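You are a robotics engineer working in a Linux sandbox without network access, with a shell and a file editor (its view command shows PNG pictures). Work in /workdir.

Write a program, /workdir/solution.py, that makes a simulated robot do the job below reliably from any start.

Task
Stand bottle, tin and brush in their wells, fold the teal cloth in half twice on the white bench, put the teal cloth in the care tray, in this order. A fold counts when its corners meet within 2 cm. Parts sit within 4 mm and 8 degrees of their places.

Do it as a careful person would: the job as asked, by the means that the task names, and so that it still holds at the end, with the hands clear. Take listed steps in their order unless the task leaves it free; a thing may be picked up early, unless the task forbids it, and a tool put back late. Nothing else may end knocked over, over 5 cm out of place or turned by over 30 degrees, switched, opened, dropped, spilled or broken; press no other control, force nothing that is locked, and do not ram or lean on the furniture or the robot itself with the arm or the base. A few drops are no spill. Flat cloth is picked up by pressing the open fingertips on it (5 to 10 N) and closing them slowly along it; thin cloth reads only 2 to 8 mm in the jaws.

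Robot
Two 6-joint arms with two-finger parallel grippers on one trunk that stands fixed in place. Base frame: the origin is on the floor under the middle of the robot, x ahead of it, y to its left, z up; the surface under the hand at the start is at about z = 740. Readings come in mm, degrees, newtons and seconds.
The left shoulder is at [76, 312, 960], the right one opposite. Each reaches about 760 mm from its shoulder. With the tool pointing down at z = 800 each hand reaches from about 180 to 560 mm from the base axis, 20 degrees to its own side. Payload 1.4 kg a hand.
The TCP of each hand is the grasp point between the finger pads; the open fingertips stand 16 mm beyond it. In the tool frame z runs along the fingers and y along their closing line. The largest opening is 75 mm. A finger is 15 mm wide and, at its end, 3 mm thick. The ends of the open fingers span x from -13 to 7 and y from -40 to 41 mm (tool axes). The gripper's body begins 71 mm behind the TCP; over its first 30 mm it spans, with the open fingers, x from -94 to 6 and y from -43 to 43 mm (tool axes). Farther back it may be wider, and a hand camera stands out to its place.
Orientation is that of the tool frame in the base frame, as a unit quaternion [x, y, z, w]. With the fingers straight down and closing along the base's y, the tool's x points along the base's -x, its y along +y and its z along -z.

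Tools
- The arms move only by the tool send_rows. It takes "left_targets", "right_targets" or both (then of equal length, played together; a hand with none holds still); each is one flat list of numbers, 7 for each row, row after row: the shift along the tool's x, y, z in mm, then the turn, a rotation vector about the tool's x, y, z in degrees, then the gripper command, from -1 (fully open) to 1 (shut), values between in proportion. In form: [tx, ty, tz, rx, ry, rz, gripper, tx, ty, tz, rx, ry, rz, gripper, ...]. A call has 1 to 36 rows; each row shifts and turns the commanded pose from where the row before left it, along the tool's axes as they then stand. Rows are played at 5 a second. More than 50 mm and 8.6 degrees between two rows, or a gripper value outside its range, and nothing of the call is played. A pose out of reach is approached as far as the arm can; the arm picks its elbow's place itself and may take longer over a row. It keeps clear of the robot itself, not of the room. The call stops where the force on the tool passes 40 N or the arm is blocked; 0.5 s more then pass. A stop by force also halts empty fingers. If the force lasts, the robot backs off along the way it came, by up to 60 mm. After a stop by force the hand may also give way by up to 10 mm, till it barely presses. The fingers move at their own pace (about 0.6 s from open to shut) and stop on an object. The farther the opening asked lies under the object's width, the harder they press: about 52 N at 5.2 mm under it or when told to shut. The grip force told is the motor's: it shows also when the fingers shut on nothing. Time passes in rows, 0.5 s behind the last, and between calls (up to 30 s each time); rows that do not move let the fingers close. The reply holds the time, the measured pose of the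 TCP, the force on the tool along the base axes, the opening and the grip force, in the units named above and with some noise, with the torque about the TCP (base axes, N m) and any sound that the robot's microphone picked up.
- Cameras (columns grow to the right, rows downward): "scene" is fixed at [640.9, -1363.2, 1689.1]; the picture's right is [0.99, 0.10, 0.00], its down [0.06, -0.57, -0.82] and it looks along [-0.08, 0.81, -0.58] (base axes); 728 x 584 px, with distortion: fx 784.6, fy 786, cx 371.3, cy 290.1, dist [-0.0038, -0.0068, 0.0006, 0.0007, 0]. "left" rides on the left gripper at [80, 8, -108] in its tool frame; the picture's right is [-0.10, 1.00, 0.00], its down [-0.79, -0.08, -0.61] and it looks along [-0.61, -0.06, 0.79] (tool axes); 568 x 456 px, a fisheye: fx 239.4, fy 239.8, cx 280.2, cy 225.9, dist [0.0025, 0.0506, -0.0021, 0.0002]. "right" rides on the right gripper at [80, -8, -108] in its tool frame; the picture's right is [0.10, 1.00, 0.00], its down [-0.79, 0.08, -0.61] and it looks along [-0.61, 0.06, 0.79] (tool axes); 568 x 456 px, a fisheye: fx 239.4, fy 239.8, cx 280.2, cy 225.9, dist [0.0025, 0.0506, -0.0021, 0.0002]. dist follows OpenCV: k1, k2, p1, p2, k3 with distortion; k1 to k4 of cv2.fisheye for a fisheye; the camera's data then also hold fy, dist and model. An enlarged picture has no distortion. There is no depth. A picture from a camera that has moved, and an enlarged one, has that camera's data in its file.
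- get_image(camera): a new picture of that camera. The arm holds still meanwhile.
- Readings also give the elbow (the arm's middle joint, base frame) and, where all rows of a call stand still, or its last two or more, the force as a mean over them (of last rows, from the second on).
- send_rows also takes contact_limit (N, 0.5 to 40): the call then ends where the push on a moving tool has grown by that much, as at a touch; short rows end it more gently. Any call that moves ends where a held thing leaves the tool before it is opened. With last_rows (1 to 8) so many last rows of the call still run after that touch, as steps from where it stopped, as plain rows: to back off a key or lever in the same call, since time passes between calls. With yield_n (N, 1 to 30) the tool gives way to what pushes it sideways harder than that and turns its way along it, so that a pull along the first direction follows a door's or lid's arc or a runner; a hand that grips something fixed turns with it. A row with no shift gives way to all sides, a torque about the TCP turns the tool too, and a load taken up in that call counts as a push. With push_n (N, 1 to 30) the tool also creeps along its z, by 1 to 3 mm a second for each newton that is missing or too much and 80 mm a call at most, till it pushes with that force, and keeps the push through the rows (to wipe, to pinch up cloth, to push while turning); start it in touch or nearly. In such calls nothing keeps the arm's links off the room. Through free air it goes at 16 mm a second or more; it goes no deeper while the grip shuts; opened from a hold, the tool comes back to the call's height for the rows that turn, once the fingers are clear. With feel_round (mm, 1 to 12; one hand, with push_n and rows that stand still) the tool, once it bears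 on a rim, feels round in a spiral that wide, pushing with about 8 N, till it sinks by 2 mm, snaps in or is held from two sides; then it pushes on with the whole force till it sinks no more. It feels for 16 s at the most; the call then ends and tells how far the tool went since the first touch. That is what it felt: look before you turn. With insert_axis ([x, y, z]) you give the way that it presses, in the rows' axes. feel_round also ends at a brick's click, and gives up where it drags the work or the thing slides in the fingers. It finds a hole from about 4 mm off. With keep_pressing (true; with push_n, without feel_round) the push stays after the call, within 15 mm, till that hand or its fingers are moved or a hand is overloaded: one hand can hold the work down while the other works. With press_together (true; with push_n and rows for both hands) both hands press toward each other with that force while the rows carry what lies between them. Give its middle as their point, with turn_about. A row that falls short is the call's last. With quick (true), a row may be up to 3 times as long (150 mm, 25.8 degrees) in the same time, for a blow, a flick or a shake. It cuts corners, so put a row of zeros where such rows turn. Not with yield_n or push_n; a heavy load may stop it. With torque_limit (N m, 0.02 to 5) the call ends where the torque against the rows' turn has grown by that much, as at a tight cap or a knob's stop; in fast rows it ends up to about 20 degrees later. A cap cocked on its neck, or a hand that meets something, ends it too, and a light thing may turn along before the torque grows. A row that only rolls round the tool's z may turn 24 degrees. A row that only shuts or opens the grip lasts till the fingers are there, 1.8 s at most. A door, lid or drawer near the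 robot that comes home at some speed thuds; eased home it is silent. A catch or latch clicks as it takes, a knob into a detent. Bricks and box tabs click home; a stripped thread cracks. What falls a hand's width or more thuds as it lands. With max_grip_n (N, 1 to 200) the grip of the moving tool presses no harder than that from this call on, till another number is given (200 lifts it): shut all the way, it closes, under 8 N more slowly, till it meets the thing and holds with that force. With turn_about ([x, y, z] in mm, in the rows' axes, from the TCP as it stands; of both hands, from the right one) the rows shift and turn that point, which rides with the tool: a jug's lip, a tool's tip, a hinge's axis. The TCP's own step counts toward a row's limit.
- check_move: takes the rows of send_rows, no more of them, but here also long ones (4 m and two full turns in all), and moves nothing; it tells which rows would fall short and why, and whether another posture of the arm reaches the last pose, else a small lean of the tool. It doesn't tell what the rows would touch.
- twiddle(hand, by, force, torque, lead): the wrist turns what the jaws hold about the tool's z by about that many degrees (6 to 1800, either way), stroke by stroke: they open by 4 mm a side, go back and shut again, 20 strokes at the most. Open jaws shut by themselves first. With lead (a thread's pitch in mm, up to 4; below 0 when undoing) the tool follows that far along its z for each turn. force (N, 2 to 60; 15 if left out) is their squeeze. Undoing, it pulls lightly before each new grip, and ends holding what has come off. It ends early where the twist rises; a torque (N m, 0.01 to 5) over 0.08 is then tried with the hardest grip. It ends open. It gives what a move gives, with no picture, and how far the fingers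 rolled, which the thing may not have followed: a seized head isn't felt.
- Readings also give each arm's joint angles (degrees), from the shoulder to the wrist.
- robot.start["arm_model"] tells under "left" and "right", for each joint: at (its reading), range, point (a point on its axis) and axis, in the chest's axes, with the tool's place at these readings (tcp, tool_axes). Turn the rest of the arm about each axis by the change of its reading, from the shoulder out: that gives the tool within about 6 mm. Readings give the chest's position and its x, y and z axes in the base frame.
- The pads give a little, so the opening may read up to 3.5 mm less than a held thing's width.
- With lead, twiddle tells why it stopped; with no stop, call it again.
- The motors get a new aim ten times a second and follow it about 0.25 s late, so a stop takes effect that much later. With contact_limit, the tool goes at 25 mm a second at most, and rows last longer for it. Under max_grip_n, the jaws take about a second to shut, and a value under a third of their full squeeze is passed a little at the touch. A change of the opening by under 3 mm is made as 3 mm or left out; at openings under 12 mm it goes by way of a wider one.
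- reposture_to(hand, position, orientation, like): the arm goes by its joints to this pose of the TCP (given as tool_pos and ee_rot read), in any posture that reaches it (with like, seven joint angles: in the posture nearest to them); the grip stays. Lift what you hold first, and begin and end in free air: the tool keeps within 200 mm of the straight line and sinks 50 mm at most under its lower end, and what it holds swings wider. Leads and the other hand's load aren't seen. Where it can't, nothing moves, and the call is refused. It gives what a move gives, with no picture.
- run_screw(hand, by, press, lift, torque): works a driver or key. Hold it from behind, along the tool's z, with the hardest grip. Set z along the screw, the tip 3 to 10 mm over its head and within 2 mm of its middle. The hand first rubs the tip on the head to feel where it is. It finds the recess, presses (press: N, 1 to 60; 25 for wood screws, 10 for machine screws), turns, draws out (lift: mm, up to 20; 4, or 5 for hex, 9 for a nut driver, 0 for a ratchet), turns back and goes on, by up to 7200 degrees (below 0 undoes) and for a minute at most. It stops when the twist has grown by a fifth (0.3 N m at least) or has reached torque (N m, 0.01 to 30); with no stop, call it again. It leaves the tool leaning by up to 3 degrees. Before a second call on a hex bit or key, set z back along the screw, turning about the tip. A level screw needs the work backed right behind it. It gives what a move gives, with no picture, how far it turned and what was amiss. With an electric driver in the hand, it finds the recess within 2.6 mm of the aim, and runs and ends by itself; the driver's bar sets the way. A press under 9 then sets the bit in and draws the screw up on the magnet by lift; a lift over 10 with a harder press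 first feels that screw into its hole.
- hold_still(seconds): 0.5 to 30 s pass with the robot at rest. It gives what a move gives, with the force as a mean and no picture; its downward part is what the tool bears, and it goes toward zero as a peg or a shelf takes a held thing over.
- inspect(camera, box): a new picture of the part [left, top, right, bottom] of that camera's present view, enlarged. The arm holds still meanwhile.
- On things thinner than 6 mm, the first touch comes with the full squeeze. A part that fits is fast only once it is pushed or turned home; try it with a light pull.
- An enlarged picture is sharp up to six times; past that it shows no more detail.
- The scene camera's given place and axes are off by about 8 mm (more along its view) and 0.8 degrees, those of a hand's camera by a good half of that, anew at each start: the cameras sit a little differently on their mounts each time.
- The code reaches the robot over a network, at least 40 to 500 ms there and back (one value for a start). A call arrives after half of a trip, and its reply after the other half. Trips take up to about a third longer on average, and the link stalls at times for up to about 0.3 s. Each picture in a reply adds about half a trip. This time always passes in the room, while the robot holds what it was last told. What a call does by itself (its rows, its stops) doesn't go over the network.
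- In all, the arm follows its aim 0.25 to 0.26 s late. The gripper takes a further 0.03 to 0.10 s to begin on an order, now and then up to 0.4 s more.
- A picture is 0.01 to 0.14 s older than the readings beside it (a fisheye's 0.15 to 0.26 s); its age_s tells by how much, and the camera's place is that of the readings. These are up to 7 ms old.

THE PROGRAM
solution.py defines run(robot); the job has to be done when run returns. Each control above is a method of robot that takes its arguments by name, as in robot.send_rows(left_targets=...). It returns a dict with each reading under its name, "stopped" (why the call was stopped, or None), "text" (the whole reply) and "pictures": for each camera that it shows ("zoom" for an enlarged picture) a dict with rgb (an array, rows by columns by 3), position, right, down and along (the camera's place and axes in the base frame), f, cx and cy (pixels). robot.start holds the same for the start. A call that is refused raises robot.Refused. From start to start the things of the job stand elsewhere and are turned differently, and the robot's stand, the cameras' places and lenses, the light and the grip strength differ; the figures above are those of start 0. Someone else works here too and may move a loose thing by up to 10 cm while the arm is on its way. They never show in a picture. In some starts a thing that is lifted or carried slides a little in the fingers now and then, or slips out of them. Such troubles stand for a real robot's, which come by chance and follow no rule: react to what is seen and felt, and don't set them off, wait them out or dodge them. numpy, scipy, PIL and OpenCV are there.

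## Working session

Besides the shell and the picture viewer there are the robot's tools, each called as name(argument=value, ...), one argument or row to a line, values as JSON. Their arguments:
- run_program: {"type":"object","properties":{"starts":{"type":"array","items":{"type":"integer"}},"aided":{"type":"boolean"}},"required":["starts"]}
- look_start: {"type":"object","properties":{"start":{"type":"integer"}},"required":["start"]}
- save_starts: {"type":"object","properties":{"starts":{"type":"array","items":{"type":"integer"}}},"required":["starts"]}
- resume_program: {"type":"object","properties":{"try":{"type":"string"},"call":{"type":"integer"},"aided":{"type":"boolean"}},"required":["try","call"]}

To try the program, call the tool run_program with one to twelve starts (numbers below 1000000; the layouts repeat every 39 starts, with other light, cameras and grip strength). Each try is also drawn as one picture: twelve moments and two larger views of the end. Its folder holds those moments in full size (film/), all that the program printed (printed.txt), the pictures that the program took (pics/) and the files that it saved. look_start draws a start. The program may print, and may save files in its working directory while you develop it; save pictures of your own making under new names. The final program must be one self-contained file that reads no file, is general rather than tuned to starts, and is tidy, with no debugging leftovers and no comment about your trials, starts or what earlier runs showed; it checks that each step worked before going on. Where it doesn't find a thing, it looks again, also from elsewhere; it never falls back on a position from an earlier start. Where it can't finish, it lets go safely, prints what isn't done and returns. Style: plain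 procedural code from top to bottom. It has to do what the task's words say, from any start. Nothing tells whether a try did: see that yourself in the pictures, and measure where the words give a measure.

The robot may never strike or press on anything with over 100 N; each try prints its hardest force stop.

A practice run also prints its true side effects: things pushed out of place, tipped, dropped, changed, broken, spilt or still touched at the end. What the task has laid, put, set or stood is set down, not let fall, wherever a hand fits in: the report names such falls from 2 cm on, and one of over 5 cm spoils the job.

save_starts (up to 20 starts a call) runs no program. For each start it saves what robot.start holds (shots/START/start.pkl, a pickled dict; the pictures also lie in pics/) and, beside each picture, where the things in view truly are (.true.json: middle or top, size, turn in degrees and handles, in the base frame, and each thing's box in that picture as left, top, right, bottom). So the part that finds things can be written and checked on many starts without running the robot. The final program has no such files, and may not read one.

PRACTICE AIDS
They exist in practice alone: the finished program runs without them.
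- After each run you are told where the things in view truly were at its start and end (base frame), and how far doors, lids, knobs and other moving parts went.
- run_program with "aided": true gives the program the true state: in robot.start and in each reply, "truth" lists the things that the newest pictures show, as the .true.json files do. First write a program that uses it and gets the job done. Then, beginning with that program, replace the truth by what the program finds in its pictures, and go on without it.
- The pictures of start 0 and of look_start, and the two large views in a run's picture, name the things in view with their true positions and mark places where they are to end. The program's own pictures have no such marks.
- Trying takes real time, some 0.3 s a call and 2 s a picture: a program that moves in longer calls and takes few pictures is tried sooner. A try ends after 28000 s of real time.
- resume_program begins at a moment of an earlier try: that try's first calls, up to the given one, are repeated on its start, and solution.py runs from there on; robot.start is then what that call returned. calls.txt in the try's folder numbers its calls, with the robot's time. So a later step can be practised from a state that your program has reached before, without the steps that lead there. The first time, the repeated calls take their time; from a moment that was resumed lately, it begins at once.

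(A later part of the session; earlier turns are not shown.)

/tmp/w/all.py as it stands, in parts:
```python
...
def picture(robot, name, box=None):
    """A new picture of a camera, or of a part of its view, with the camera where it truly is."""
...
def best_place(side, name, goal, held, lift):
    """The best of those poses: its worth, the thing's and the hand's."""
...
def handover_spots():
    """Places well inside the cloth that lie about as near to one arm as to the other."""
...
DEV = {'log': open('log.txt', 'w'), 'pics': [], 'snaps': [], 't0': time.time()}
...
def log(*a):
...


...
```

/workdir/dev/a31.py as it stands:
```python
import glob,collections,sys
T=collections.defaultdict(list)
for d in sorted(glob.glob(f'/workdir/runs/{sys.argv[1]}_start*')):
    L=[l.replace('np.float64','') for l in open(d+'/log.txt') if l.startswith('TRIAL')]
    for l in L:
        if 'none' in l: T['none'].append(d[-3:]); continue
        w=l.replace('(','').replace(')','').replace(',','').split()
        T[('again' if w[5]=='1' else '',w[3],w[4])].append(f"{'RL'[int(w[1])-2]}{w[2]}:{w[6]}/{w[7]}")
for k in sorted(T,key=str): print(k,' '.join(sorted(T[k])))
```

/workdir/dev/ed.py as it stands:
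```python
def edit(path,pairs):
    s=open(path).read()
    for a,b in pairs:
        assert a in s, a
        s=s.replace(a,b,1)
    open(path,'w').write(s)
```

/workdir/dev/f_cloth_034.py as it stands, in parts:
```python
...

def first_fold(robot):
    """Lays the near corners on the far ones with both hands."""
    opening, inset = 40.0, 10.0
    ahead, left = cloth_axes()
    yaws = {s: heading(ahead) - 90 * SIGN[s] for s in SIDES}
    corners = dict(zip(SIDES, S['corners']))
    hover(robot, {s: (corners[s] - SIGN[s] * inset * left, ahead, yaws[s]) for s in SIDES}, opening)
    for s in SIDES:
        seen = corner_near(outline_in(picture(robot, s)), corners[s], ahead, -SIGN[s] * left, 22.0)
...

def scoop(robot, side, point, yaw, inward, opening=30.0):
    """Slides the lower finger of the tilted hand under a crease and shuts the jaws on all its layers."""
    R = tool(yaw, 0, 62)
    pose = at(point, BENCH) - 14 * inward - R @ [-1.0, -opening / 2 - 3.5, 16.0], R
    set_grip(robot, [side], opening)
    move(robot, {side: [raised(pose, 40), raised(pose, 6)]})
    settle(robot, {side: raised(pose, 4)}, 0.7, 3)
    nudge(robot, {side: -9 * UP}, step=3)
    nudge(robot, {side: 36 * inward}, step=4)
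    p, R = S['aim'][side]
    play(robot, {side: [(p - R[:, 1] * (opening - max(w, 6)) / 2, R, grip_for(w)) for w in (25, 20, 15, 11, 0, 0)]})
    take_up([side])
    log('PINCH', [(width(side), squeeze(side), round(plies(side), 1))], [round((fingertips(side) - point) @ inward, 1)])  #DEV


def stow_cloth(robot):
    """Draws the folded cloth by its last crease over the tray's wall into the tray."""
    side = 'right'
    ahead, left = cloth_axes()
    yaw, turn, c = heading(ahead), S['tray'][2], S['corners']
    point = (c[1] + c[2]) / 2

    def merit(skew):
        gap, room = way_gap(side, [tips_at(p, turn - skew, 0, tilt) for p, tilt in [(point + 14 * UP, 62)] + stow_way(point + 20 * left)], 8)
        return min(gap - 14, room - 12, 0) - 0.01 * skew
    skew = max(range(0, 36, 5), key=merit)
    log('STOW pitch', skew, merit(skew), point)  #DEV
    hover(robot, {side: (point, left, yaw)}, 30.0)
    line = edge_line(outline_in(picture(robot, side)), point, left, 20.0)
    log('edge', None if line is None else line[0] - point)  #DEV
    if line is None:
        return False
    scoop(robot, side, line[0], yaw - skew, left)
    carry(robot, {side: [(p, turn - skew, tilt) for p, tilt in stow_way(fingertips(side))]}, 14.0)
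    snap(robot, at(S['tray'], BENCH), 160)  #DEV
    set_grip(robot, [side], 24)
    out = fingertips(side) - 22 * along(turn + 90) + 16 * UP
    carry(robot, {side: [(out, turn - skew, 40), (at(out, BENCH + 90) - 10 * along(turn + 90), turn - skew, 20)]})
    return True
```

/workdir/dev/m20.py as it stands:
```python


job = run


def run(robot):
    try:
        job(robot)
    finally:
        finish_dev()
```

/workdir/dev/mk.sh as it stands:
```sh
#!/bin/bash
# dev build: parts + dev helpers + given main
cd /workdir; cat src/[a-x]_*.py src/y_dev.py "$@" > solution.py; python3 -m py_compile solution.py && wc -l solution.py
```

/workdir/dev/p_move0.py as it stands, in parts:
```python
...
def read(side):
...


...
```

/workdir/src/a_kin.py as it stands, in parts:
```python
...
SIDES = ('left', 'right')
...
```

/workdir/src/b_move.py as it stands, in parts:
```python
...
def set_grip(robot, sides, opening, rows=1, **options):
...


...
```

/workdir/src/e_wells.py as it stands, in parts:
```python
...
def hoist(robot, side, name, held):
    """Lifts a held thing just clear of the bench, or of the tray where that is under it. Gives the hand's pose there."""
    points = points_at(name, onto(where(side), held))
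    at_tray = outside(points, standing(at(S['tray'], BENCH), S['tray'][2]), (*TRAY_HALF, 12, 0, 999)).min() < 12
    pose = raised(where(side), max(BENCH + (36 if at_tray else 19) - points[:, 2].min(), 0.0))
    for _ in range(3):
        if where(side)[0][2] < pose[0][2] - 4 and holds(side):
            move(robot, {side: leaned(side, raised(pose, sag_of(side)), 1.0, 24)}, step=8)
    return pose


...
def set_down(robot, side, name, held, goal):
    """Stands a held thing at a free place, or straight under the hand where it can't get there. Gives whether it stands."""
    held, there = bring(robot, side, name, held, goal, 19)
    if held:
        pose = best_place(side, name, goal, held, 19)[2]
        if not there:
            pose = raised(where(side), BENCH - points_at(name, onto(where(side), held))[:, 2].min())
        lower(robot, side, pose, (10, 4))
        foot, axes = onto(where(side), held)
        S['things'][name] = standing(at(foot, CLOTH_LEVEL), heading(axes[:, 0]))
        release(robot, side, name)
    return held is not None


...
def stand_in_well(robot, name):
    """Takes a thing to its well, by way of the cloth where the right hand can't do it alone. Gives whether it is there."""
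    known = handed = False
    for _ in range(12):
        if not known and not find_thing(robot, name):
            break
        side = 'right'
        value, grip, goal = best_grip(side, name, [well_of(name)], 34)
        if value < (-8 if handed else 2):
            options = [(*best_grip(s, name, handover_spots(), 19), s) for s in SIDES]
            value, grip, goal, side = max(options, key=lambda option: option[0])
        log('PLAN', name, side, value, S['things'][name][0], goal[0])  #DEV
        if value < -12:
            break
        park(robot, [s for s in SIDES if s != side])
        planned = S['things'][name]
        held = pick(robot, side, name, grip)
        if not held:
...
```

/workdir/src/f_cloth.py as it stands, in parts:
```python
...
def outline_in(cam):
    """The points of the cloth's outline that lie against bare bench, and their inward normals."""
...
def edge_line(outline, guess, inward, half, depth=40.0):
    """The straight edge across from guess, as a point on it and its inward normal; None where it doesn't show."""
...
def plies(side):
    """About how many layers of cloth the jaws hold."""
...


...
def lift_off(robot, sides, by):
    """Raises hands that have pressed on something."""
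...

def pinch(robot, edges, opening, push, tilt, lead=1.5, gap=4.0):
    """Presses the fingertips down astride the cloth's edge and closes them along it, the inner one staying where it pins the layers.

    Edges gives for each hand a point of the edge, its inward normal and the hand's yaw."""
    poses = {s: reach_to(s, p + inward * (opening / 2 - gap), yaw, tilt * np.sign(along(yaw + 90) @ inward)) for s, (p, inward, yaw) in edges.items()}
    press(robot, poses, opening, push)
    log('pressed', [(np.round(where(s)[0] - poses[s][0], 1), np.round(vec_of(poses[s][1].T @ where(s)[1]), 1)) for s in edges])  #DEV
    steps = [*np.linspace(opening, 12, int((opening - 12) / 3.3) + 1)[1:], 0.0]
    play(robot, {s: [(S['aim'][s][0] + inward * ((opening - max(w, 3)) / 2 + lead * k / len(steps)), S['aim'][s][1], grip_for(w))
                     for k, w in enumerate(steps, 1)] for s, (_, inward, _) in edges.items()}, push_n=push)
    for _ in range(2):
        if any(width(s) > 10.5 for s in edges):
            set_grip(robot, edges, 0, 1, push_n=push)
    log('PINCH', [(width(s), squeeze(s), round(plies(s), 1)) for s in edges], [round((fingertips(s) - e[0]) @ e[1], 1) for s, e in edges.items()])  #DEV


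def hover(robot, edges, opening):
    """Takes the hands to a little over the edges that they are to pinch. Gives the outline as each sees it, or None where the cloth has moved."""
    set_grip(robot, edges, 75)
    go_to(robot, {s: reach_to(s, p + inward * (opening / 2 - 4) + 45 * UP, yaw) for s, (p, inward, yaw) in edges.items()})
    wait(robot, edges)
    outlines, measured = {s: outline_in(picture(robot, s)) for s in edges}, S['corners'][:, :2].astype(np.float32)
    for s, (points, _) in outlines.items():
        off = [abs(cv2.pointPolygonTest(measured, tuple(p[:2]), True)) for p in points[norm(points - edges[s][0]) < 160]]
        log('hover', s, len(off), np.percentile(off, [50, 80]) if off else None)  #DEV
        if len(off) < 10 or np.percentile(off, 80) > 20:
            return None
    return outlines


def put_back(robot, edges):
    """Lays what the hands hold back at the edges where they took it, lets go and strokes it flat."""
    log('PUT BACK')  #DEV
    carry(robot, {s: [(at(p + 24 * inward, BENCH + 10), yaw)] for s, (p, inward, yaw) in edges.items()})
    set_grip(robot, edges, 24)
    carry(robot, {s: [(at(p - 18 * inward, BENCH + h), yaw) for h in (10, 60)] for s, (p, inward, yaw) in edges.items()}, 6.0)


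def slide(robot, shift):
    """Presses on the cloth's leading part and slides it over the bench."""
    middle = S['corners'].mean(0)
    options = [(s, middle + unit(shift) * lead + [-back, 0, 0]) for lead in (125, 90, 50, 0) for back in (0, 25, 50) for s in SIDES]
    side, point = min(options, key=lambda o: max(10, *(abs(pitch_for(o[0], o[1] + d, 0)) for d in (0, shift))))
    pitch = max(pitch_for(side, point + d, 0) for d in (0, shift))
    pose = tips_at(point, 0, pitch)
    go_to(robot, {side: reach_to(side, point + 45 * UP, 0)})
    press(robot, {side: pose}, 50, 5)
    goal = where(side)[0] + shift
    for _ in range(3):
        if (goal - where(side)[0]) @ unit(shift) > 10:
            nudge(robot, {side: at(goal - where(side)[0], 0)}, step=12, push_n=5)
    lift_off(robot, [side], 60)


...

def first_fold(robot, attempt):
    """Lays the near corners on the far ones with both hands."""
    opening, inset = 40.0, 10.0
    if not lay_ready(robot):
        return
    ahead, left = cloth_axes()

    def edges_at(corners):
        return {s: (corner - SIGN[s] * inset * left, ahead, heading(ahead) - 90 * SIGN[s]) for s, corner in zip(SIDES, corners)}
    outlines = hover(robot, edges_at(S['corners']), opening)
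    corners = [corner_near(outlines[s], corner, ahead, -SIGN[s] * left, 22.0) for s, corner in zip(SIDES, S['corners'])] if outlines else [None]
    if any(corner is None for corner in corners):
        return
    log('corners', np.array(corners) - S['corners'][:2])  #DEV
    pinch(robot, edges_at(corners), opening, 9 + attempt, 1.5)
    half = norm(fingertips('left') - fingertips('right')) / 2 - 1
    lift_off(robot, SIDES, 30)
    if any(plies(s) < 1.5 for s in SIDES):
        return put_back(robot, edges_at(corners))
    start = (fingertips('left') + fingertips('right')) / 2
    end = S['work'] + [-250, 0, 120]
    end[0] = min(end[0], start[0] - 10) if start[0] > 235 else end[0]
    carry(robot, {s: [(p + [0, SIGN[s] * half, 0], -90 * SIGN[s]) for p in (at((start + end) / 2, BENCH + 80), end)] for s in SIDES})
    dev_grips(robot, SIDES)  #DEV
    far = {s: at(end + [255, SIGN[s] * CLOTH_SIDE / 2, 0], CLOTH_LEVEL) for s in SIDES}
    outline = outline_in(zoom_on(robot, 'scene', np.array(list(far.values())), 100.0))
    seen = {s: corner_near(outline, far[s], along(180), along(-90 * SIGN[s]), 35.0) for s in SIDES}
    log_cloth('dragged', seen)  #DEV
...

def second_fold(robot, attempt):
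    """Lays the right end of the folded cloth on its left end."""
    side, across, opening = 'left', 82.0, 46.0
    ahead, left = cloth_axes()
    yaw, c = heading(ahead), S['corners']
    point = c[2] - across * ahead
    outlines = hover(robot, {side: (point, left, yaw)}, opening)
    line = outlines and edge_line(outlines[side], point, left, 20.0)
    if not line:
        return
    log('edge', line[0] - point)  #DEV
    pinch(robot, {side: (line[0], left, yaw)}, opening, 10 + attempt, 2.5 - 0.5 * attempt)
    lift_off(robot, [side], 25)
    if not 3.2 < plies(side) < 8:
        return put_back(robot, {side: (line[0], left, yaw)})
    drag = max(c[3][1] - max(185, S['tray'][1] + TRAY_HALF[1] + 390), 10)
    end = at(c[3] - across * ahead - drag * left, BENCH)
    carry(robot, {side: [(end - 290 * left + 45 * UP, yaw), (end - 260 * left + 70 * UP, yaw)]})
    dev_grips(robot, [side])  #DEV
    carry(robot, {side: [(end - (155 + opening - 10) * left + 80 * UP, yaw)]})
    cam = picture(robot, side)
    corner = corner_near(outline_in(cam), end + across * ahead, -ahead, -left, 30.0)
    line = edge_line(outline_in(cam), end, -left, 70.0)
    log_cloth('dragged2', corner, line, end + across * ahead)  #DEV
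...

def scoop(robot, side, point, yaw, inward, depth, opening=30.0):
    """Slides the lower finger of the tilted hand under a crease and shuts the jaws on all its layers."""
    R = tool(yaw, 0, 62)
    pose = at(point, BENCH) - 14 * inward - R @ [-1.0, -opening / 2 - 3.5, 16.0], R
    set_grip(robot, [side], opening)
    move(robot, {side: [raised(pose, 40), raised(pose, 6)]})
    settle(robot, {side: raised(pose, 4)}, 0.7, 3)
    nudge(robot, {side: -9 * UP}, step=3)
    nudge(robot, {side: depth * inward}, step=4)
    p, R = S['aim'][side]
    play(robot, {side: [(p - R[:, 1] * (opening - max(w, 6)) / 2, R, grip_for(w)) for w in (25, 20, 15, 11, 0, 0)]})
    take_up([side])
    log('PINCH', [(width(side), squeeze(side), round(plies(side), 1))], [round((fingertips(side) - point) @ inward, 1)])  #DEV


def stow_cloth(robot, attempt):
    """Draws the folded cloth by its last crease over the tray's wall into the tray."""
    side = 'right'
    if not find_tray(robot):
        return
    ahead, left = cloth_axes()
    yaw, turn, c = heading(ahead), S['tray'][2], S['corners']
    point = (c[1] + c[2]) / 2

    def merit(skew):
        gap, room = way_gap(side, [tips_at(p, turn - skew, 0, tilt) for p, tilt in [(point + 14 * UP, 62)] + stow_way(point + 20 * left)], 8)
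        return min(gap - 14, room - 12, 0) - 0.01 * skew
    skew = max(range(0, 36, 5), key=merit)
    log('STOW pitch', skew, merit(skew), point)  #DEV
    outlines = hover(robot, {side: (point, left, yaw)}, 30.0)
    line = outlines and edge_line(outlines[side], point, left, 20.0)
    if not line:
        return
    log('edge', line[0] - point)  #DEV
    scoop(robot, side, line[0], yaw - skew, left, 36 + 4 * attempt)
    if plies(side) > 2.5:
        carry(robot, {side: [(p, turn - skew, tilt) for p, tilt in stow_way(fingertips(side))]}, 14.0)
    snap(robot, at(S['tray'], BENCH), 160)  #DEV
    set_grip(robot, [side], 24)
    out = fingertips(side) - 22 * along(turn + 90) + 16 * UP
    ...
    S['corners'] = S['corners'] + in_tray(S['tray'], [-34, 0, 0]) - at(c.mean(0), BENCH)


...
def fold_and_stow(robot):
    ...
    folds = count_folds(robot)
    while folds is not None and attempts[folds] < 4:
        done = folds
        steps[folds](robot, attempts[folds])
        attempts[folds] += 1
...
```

run_program(
  starts=[9,22,31,35,48,61,70,74,87,100,109,113],
  aided=true,
)

```text
start 9: the program ran to its end; ended at 330 s after 221 calls; force stops 0; side effects: none; picture: runs/037_start9/film.png
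truly, at the start (base frame, mm): polish bottle middle [583.0, 402.0, 797.0], turned 16.0 degrees; wax tin middle [348.0, 379.0, 756.0], turned -12.0 degrees; upholstery brush middle [430.0, 552.0, 758.0], turned 23.0 degrees; teal cloth middle [472.0, 139.0, 741.0], its own corners [[297.0, 318.0, 741.0], [297.0, -25.0, 741.0], [638.0, -33.0, 741.0], [639.0, 311.0, 741.0]], 100% lying open; white bench top [595.0, 135.0, 740.0], turned -90.0 degrees; care tray top [411.0, -175.0, 744.0], turned -90.0 degrees; care tray middle [445.0, -175.0, 752.0], turned -90.0 degrees
truly, at the end (base frame, mm): polish bottle middle [583.0, 402.0, 797.0], turned 16.0 degrees; wax tin middle [348.0, 379.0, 756.0], turned -12.0 degrees; upholstery brush middle [430.0, 552.0, 758.0], turned 23.0 degrees; teal cloth middle [391.0, 138.0, 745.0], its own corners [[470.0, 291.0, 742.0], [447.0, 1.0, 750.0], [474.0, -1.0, 741.0], [454.0, 299.0, 741.0]], 46% lying open; white bench top [595.0, 135.0, 740.0], turned -90.0 degrees; care tray top [411.0, -175.0, 744.0], turned -90.0 degrees; care tray middle [445.0, -175.0, 752.0], turned -90.0 degrees

start 22: the program ran to its end; ended at 318 s after 192 calls; force stops 0; side effects: none; picture: runs/037_start22/film.png
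truly, at the start (base frame, mm): polish bottle middle [565.0, 404.0, 797.0], turned 11.0 degrees; wax tin middle [473.0, 426.0, 756.0], turned -64.0 degrees; upholstery brush middle [325.0, 354.0, 758.0], turned -99.0 degrees; teal cloth middle [490.0, 110.0, 741.0], its own corners [[335.0, 307.0, 741.0], [298.0, -35.0, 741.0], [636.0, -79.0, 741.0], [674.0, 262.0, 741.0]], 100% lying open; white bench top [545.0, 85.0, 740.0], turned -90.0 degrees; care tray top [361.0, -225.0, 744.0], turned -90.0 degrees; care tray middle [395.0, -225.0, 752.0], turned -90.0 degrees
truly, at the end (base frame, mm): polish bottle middle [565.0, 404.0, 797.0], turned 11.0 degrees; wax tin middle [473.0, 426.0, 756.0], turned -64.0 degrees; upholstery brush middle [321.0, 362.0, 755.0], turned -133.0 degrees; teal cloth middle [393.0, 145.0, 744.0], its own corners [[469.0, 303.0, 747.0], [480.0, 5.0, 748.0], [479.0, 5.0, 746.0], [458.0, 308.0, 741.0]], 48% lying open; white bench top [545.0, 85.0, 740.0], turned -90.0 degrees; care tray top [361.0, -225.0, 744.0], turned -90.0 degrees

start 31: the program ran to its end; ended at 302 s after 193 calls; force stops 0; side effects: none; picture: runs/037_start31/film.png
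truly, at the start (base frame, mm): polish bottle middle [504.0, 446.0, 797.0], turned -155.0 degrees; wax tin middle [378.0, 519.0, 756.0], turned 102.0 degrees; upholstery brush middle [320.0, 422.0, 758.0], turned -87.0 degrees; teal cloth middle [465.0, 178.0, 741.0], its own corners [[260.0, 322.0, 741.0], [323.0, -16.0, 741.0], [660.0, 40.0, 741.0], [597.0, 378.0, 741.0]], 100% lying open; white bench top [545.0, 135.0, 740.0], turned -90.0 degrees; care tray top [361.0, -175.0, 744.0], turned -90.0 degrees; care tray middle [395.0, -175.0, 752.0], turned -90.0 degrees
truly, at the end (base frame, mm): polish bottle middle [504.0, 446.0, 797.0], turned -155.0 degrees; wax tin middle [378.0, 519.0, 756.0], turned 102.0 degrees; upholstery brush middle [320.0, 422.0, 758.0], turned -87.0 degrees; teal cloth middle [388.0, 132.0, 745.0], its own corners [[473.0, 278.0, 745.0], [455.0, -12.0, 768.0], [475.0, -15.0, 741.0], [461.0, 282.0, 741.0]], 49% lying open; white bench top [545.0, 135.0, 740.0], turned -90.0 degrees; care tray top [361.0, -175.0, 744.0], turned -90.0 degrees; care tray middle [395.0, -175.0, 752.0], turned -90.0 degrees

start 35: the program ran to its end; ended at 207 s after 172 calls; force stops 0; side effects: none; picture: runs/037_start35/film.png
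truly, at the start (base frame, mm): polish bottle middle [411.0, 470.0, 797.0], turned -111.0 degrees; wax tin middle [302.0, 489.0, 756.0], turned 40.0 degrees; upholstery brush middle [300.0, 381.0, 758.0], turned 31.0 degrees; teal cloth middle [395.0, 98.0, 741.0], its own corners [[220.0, 277.0, 741.0], [220.0, -66.0, 741.0], [561.0, -74.0, 741.0], [562.0, 270.0, 741.0]], 100% lying open; white bench top [495.0, 85.0, 740.0], turned -90.0 degrees; care tray top [311.0, -225.0, 744.0], turned -90.0 degrees; care tray middle [345.0, -225.0, 752.0], turned -90.0 degrees
truly, at the end (base frame, mm): polish bottle middle [411.0, 470.0, 797.0], turned -111.0 degrees; wax tin middle [302.0, 489.0, 756.0], turned 40.0 degrees; upholstery brush middle [300.0, 381.0, 758.0], turned 31.0 degrees; teal cloth middle [413.0, 117.0, 743.0], its own corners [[478.0, 284.0, 743.0], [502.0, -27.0, 745.0], [507.0, -30.0, 741.0], [472.0, 287.0, 741.0]], 49% lying open; white bench top [495.0, 85.0, 740.0], turned -90.0 degrees; care tray top [311.0, -225.0, 744.0], turned -90.0 degrees; care tray middle [345.0, -225.0, 752.0], turned -90.0 degrees

start 48: the program ran to its end; ended at 263 s after 212 calls; force stops 0; side effects: none; picture: runs/037_start48/film.png
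truly, at the start (base frame, mm): polish bottle middle [583.0, 402.0, 797.0], turned 16.0 degrees; wax tin middle [348.0, 379.0, 756.0], turned -12.0 degrees; upholstery brush middle [430.0, 552.0, 758.0], turned 23.0 degrees; teal cloth middle [472.0, 139.0, 741.0], its own corners [[297.0, 318.0, 741.0], [297.0, -25.0, 741.0], [638.0, -33.0, 741.0], [639.0, 311.0, 741.0]], 100% lying open; white bench top [595.0, 135.0, 740.0], turned -90.0 degrees; care tray top [411.0, -175.0, 744.0], turned -90.0 degrees; care tray middle [445.0, -175.0, 752.0], turned -90.0 degrees
truly, at the end (base frame, mm): polish bottle middle [583.0, 402.0, 797.0], turned 16.0 degrees; wax tin middle [348.0, 379.0, 756.0], turned -12.0 degrees; upholstery brush middle [430.0, 552.0, 758.0], turned 23.0 degrees; teal cloth middle [413.0, 143.0, 744.0], its own corners [[514.0, 274.0, 742.0], [480.0, -16.0, 749.0], [482.0, -15.0, 741.0], [505.0, 278.0, 741.0]], 48% lying open; white bench top [595.0, 135.0, 740.0], turned -90.0 degrees; care tray top [411.0, -175.0, 744.0], turned -90.0 degrees; care tray middle [445.0, -175.0, 752.0], turned -90.0 degrees

start 61: the program ran to its end; ended at 294 s after 175 calls; force stops 0; side effects: none; picture: runs/037_start61/film.png
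truly, at the start (base frame, mm): polish bottle middle [565.0, 404.0, 797.0], turned 11.0 degrees; wax tin middle [473.0, 426.0, 756.0], turned -64.0 degrees; upholstery brush middle [325.0, 354.0, 758.0], turned -99.0 degrees; teal cloth middle [490.0, 110.0, 741.0], its own corners [[335.0, 307.0, 741.0], [298.0, -35.0, 741.0], [636.0, -79.0, 741.0], [674.0, 262.0, 741.0]], 100% lying open; white bench top [545.0, 85.0, 740.0], turned -90.0 degrees; care tray top [361.0, -225.0, 744.0], turned -90.0 degrees; care tray middle [395.0, -225.0, 752.0], turned -90.0 degrees
truly, at the end (base frame, mm): polish bottle middle [565.0, 404.0, 797.0], turned 11.0 degrees; wax tin middle [473.0, 426.0, 756.0], turned -64.0 degrees; upholstery brush middle [325.0, 354.0, 758.0], turned -99.0 degrees; teal cloth middle [409.0, 111.0, 745.0], its own corners [[488.0, 248.0, 748.0], [500.0, -14.0, 746.0], [505.0, -14.0, 741.0], [472.0, 266.0, 741.0]], 47% lying open; white bench top [545.0, 85.0, 740.0], turned -90.0 degrees; care tray top [361.0, -225.0, 744.0], turned -90.0 degrees; care tray middle [395.0, -225.0, 752.0], turned -90.0 degrees

start 70: the program ran to its end; ended at 217 s after 156 calls; force stops 0; side effects: none; picture: runs/037_start70/film.png
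truly, at the start (base frame, mm): polish bottle middle [504.0, 446.0, 797.0], turned -155.0 degrees; wax tin middle [379.0, 519.0, 756.0], turned 102.0 degrees; upholstery brush middle [320.0, 422.0, 758.0], turned -87.0 degrees; teal cloth middle [465.0, 178.0, 741.0], its own corners [[260.0, 321.0, 741.0], [323.0, -16.0, 741.0], [660.0, 40.0, 741.0], [597.0, 377.0, 741.0]], 100% lying open; white bench top [545.0, 135.0, 740.0], turned -90.0 degrees; care tray top [361.0, -175.0, 744.0], turned -90.0 degrees; care tray middle [395.0, -175.0, 752.0], turned -90.0 degrees
truly, at the end (base frame, mm): polish bottle middle [504.0, 446.0, 797.0], turned -155.0 degrees; wax tin middle [379.0, 519.0, 756.0], turned 102.0 degrees; upholstery brush middle [320.0, 422.0, 758.0], turned -87.0 degrees; teal cloth middle [389.0, 140.0, 744.0], its own corners [[479.0, 269.0, 743.0], [474.0, -7.0, 747.0], [474.0, -9.0, 741.0], [471.0, 269.0, 741.0]], 49% lying open; white bench top [545.0, 135.0, 740.0], turned -90.0 degrees; care tray top [361.0, -175.0, 744.0], turned -90.0 degrees; care tray middle [395.0, -175.0, 752.0], turned -90.0 degrees

start 74: the program ran to its end; ended at 221 s after 185 calls; force stops 0; side effects: none; picture: runs/037_start74/film.png
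truly, at the start (base frame, mm): polish bottle middle [411.0, 470.0, 797.0], turned -111.0 degrees; wax tin middle [302.0, 489.0, 756.0], turned 40.0 degrees; upholstery brush middle [300.0, 381.0, 758.0], turned 31.0 degrees; teal cloth middle [395.0, 98.0, 741.0], its own corners [[220.0, 277.0, 741.0], [220.0, -66.0, 741.0], [561.0, -74.0, 741.0], [562.0, 270.0, 741.0]], 100% lying open; white bench top [495.0, 85.0, 740.0], turned -90.0 degrees; care tray top [311.0, -225.0, 744.0], turned -90.0 degrees; care tray middle [345.0, -225.0, 752.0], turned -90.0 degrees
truly, at the end (base frame, mm): polish bottle middle [411.0, 470.0, 797.0], turned -111.0 degrees; wax tin middle [302.0, 489.0, 756.0], turned 40.0 degrees; upholstery brush middle [300.0, 381.0, 758.0], turned 31.0 degrees; teal cloth middle [400.0, 113.0, 745.0], its own corners [[486.0, 240.0, 741.0], [490.0, -22.0, 745.0], [490.0, -22.0, 741.0], [465.0, 256.0, 741.0]], 46% lying open; white bench top [495.0, 85.0, 740.0], turned -90.0 degrees; care tray top [311.0, -225.0, 744.0], turned -90.0 degrees; care tray middle [345.0, -225.0, 752.0], turned -90.0 degrees

start 87: the program ran to its end; ended at 300 s after 191 calls; force stops 0; side effects: none; picture: runs/037_start87/film.png
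truly, at the start (base frame, mm): polish bottle middle [583.0, 402.0, 797.0], turned 16.0 degrees; wax tin middle [348.0, 379.0, 756.0], turned -12.0 degrees; upholstery brush middle [430.0, 552.0, 758.0], turned 23.0 degrees; teal cloth middle [472.0, 139.0, 741.0], its own corners [[297.0, 318.0, 741.0], [297.0, -25.0, 741.0], [638.0, -33.0, 741.0], [639.0, 311.0, 741.0]], 100% lying open; white bench top [595.0, 135.0, 740.0], turned -90.0 degrees; care tray top [411.0, -175.0, 744.0], turned -90.0 degrees; care tray middle [445.0, -175.0, 752.0], turned -90.0 degrees
truly, at the end (base frame, mm): polish bottle middle [583.0, 402.0, 797.0], turned 16.0 degrees; wax tin middle [348.0, 379.0, 756.0], turned -12.0 degrees; upholstery brush middle [430.0, 552.0, 758.0], turned 23.0 degrees; teal cloth middle [393.0, 159.0, 744.0], its own corners [[466.0, 318.0, 748.0], [472.0, 11.0, 746.0], [472.0, 8.0, 741.0], [462.0, 326.0, 741.0]], 49% lying open; white bench top [595.0, 135.0, 740.0], turned -90.0 degrees; care tray top [411.0, -175.0, 744.0], turned -90.0 degrees; care tray middle [445.0, -175.0, 752.0], turned -90.0 degrees

start 100: the program ran to its end; ended at 249 s after 175 calls; force stops 0; side effects: none; picture: runs/037_start100/film.png
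truly, at the start (base frame, mm): polish bottle middle [565.0, 404.0, 797.0], turned 11.0 degrees; wax tin middle [473.0, 426.0, 756.0], turned -64.0 degrees; upholstery brush middle [325.0, 354.0, 758.0], turned -99.0 degrees; teal cloth middle [490.0, 110.0, 741.0], its own corners [[335.0, 307.0, 741.0], [298.0, -35.0, 741.0], [636.0, -79.0, 741.0], [674.0, 262.0, 741.0]], 100% lying open; white bench top [545.0, 85.0, 740.0], turned -90.0 degrees; care tray top [361.0, -225.0, 744.0], turned -90.0 degrees; care tray middle [395.0, -225.0, 752.0], turned -90.0 degrees
truly, at the end (base frame, mm): polish bottle middle [565.0, 404.0, 797.0], turned 11.0 degrees; wax tin middle [473.0, 426.0, 756.0], turned -64.0 degrees; upholstery brush middle [325.0, 354.0, 758.0], turned -99.0 degrees; teal cloth middle [385.0, 119.0, 744.0], its own corners [[465.0, 269.0, 748.0], [456.0, -27.0, 743.0], [469.0, -46.0, 741.0], [454.0, 274.0, 741.0]], 50% lying open; white bench top [545.0, 85.0, 740.0], turned -90.0 degrees; care tray top [361.0, -225.0, 744.0], turned -90.0 degrees; care tray middle [395.0, -225.0, 752.0], turned -90.0 degrees

start 109: the program ran to its end; ended at 270 s after 182 calls; force stops 0; side effects: none; picture: runs/037_start109/film.png
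truly, at the start (base frame, mm): polish bottle middle [504.0, 446.0, 797.0], turned -155.0 degrees; wax tin middle [379.0, 519.0, 756.0], turned 102.0 degrees; upholstery brush middle [320.0, 422.0, 758.0], turned -87.0 degrees; teal cloth middle [465.0, 178.0, 741.0], its own corners [[260.0, 321.0, 741.0], [323.0, -16.0, 741.0], [660.0, 40.0, 741.0], [597.0, 377.0, 741.0]], 100% lying open; white bench top [545.0, 135.0, 740.0], turned -90.0 degrees; care tray top [361.0, -175.0, 744.0], turned -90.0 degrees; care tray middle [395.0, -175.0, 752.0], turned -90.0 degrees
truly, at the end (base frame, mm): polish bottle middle [504.0, 446.0, 797.0], turned -155.0 degrees; wax tin middle [379.0, 519.0, 756.0], turned 102.0 degrees; upholstery brush middle [320.0, 422.0, 758.0], turned -87.0 degrees; teal cloth middle [398.0, 134.0, 744.0], its own corners [[473.0, 294.0, 743.0], [482.0, -8.0, 750.0], [485.0, -8.0, 741.0], [470.0, 299.0, 741.0]], 49% lying open; white bench top [545.0, 135.0, 740.0], turned -90.0 degrees; care tray top [361.0, -175.0, 744.0], turned -90.0 degrees; care tray middle [395.0, -175.0, 752.0], turned -90.0 degrees

start 113: the program ran to its end; ended at 257 s after 187 calls; force stops 0; side effects: none; picture: runs/037_start113/film.png
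truly, at the start (base frame, mm): polish bottle middle [411.0, 470.0, 797.0], turned -111.0 degrees; wax tin middle [302.0, 489.0, 756.0], turned 40.0 degrees; upholstery brush middle [300.0, 381.0, 758.0], turned 31.0 degrees; teal cloth middle [395.0, 98.0, 741.0], its own corners [[220.0, 277.0, 741.0], [220.0, -66.0, 741.0], [561.0, -74.0, 741.0], [562.0, 270.0, 741.0]], 100% lying open; white bench top [495.0, 85.0, 740.0], turned -90.0 degrees; care tray top [311.0, -225.0, 744.0], turned -90.0 degrees; care tray middle [345.0, -225.0, 752.0], turned -90.0 degrees
truly, at the end (base frame, mm): polish bottle middle [411.0, 470.0, 797.0], turned -111.0 degrees; wax tin middle [302.0, 489.0, 756.0], turned 40.0 degrees; upholstery brush middle [300.0, 381.0, 758.0], turned 31.0 degrees; teal cloth middle [386.0, 116.0, 744.0], its own corners [[461.0, 281.0, 754.0], [468.0, -10.0, 743.0], [478.0, -32.0, 741.0], [449.0, 277.0, 741.0]], 50% lying open; white bench top [495.0, 85.0, 740.0], turned -90.0 degrees; care tray top [311.0, -225.0, 744.0], turned -90.0 degrees; care tray middle [345.0, -225.0, 752.0], turned -90.0 degrees
```

```bash
cd /workdir && python3 dev/a31.py 037; python3 dev/a23.py 037 | tr -d '\n' | sed 's/start/\nstart/g' | cut -c1-85
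```

```text
('', '-1.5', '1.5') L40:2.1/33 L40:2.5/32 L84:2.7/33 L84:2.8/36 R40:1.9/29 R40:2.0/28 R84:1.8/30 R84:2.2/28
('', '0', '1.5') L40:10.8/34 L40:3.8/35 L84:2.3/35 L84:3.6/35 R40:2.6/30 R40:3.1/28 R84:10.2/31 R84:4.9/31
('', '0', '10') L40:3.9/37 L40:7.4/42 L84:2.8/39 L84:3.6/38 R40:4.4/29 R40:4.5/31 R84:4.4/31 R84:5.0/31
('', '1', '1.5') L40:2.7/35 L40:3.4/36 L84:2.8/39 L84:2.9/37 R40:4.8/31 R40:8.8/32 R84:11.1/31 R84:8.4/32
('', '1.5', '10') L40:11.4/39 L40:5.1/39 L84:3.2/40 L84:7.3/41 R40:4.3/31 R40:4.4/33 R84:4.5/32 R84:4.6/33
('', '2.5', '14') L40:2.8/43 L40:3.0/45 L84:3.1/44 L84:3.1/47 R40:3.8/30 R40:4.4/30 R84:4.6/31 R84:4.9/33
('again', '-1.5', '1.5') L40:2.1/33 L40:2.8/32 L84:2.2/34 L84:2.4/34 R40:1.9/30 R40:2.1/27 R84:2.0/29 R84:8.2/28
('again', '0', '1.5') L40:3.2/35 L84:3.0/35 L84:3.2/34 R40:2.9/29 R40:3.0/23 R84:11.1/31
('again', '0', '10') L84:2.5/37 L84:2.9/39
('again', '1', '1.5') L40:3.4/36 L40:4.0/35 L84:3.2/37 L84:7.8/38 R40:4.3/31 R84:3.0/24 R84:8.2/31
('again', '1.5', '10') L40:4.1/42
('again', '2.5', '14') L40:3.0/42 L40:7.8/41
none 109 t48 t87

start9 P(2.7,9.1,1.9),(2.4,53.9,2.4) F1 c0-c3[5,-4,11] c1-c2[-7,4,14] P(3.1,8.7,2.2) 
start48 P(2.9,10.7,2.1),(2.7,9.6,1.9) F1 c0-c3[2,-4,11] c1-c2[-7,10,16] P(10.7,49.8,1
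start87 P(2.1,54.2,2.1),(2.1,53.9,2.1) F1 c0-c3[0,-2,14] c1-c2[-6,11,16] P(9.0,47.9,8
start22 P(2.7,14.9,2.0),(2.7,11.5,1.9) F1 c0-c3[4,-3,10] c1-c2[-6,8,16] P(4.8,59.8,5.
start61 P(2.9,11.2,2.1),(2.6,19.9,2.0) F1 c0-c3[-1,-4,13] c1-c2[-9,7,16] P(4.3,60.3,4
start100 P(2.2,59.8,2.3),(1.9,60.0,2.0) F1 c0-c3[3,-2,10] c1-c2[-9,9,16] P(4.4,59.7,4
start31 P(2.9,5.1,2.0),(2.9,11.5,2.1) F1 c0-c3[1,-2,12] c1-c2[-7,8,14] P(2.5,12.9,1.8
start70 P(2.8,12.5,2.0),(2.8,11.3,2.0) F1 c0-c3[1,-3,14] c1-c2[-8,6,17] P(6.2,26.2,4.
start109 P(3.6,8.8,2.5),(2.9,6.2,2.0) F1 c0-c3[-5,-3,16] c1-c2[-6,10,16] P(11.3,53.7,
start35 P(2.7,13.1,2.0),(3.0,5.8,2.1) F1 c0-c3[3,-5,13] c1-c2[-6,6,16] P(4.5,53.1,4.4
start74 P(2.7,10.8,1.9),(2.3,52.9,2.2) F1 c0-c3[1,-4,14] c1-c2[-6,5,15] P(4.7,53.2,4.
start113 P(3.2,6.9,2.2),(2.9,8.1,2.0) F1 c0-c3[3,-3,12] c1-c2[-8,8,16] P(6.2,25.6,4.9
```

```bash
cd /workdir && python3 - <<'E'
import sys,re; sys.path.insert(0,'dev')
from ed import edit
s=open('src/f_cloth.py').read()
i=s.index('def put_back'); j=s.index('def slide')
s=s[:i]+'''def take_edges(robot, edges, opening, push, lead, least):
    """Pinches the edges, again where a hand has no more than least layers or has jammed. Gives whether all hands hold the cloth."""
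    sides = list(edges)
    for tilt in DEV.get('tilts', (1.5, 2.3, 0.7)):
        pinch(robot, edges, opening, push, tilt, lead)
        edges = {s: edge for s, edge in edges.items() if not least < plies(s) < 8}
        if not edges:
            return True
        set_grip(robot, edges, 30, push_n=2)
        lift_off(robot, edges, 45)
        set_grip(robot, edges, 75)
        for s, (p, inward, yaw) in edges.items():
            line = edge_line(outline_in(picture(robot, s)), p, inward, 20.0)
            log('again', line and (line[0] - p) @ inward)  #DEV
            edges[s] = p + inward * min((line[0] - p) @ inward if line else 0, 0), inward, yaw
    set_grip(robot, sides, 75)
    lift_off(robot, sides, 60)
    return False


'''+s[j:]
open('src/f_cloth.py','w').write(s)
edit('src/f_cloth.py',[
("    pinch(robot, edges_at(corners), opening, 9 + attempt, 1.5)\n","    if not take_edges(robot, edges_at(corners), opening, 9, 1.5, 1.5):\n        return\n"),
("    if any(plies(s) < 1.5 for s in SIDES):\n        return put_back(robot, edges_at(corners))\n",""),
('''    pinch(robot, {side: (line[0], left, yaw)}, opening, 10 + attempt, 2.5 - 0.5 * attempt)
    lift_off(robot, [side], 25)
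    if not 3.2 < plies(side) < 8:
        return put_back(robot, {side: (line[0], left, yaw)})
''','''    if not take_edges(robot, {side: (line[0], left, yaw)}, opening, 10, 10.0, 3.7):
        return
    lift_off(robot, [side], 25)
'''),
("def first_fold(robot, attempt)","def first_fold(robot)"),("def second_fold(robot, attempt)","def second_fold(robot)"),("def stow_cloth(robot, attempt)","def stow_cloth(robot)"),
("left, 36 + 4 * attempt)","left)"),("inward, depth, opening=30.0","inward, opening=30.0"),("{side: depth * inward}","{side: 36 * inward}"),
("steps[folds](robot, attempts[folds])","steps[folds](robot)"),("attempts[folds] < 4","attempts[folds] < 3"),
("tilt, lead=1.5, gap=4.0)","tilt, lead)"),("(opening / 2 - gap)","(opening / 2 - 4)"),
])
edit('src/e_wells.py',[("(36 if at_tray else 19)","(36 if at_tray else 21)"),("goal, 19)\n    if held:\n        pose = best_place(side, name, goal, held, 19)","goal, 21)\n    if held:\n        pose = best_place(side, name, goal, held, 21)"),("handover_spots(), 19)","handover_spots(), 21)")])
E
dev/mk.sh dev/m20.py
```

```text
2280 solution.py
```

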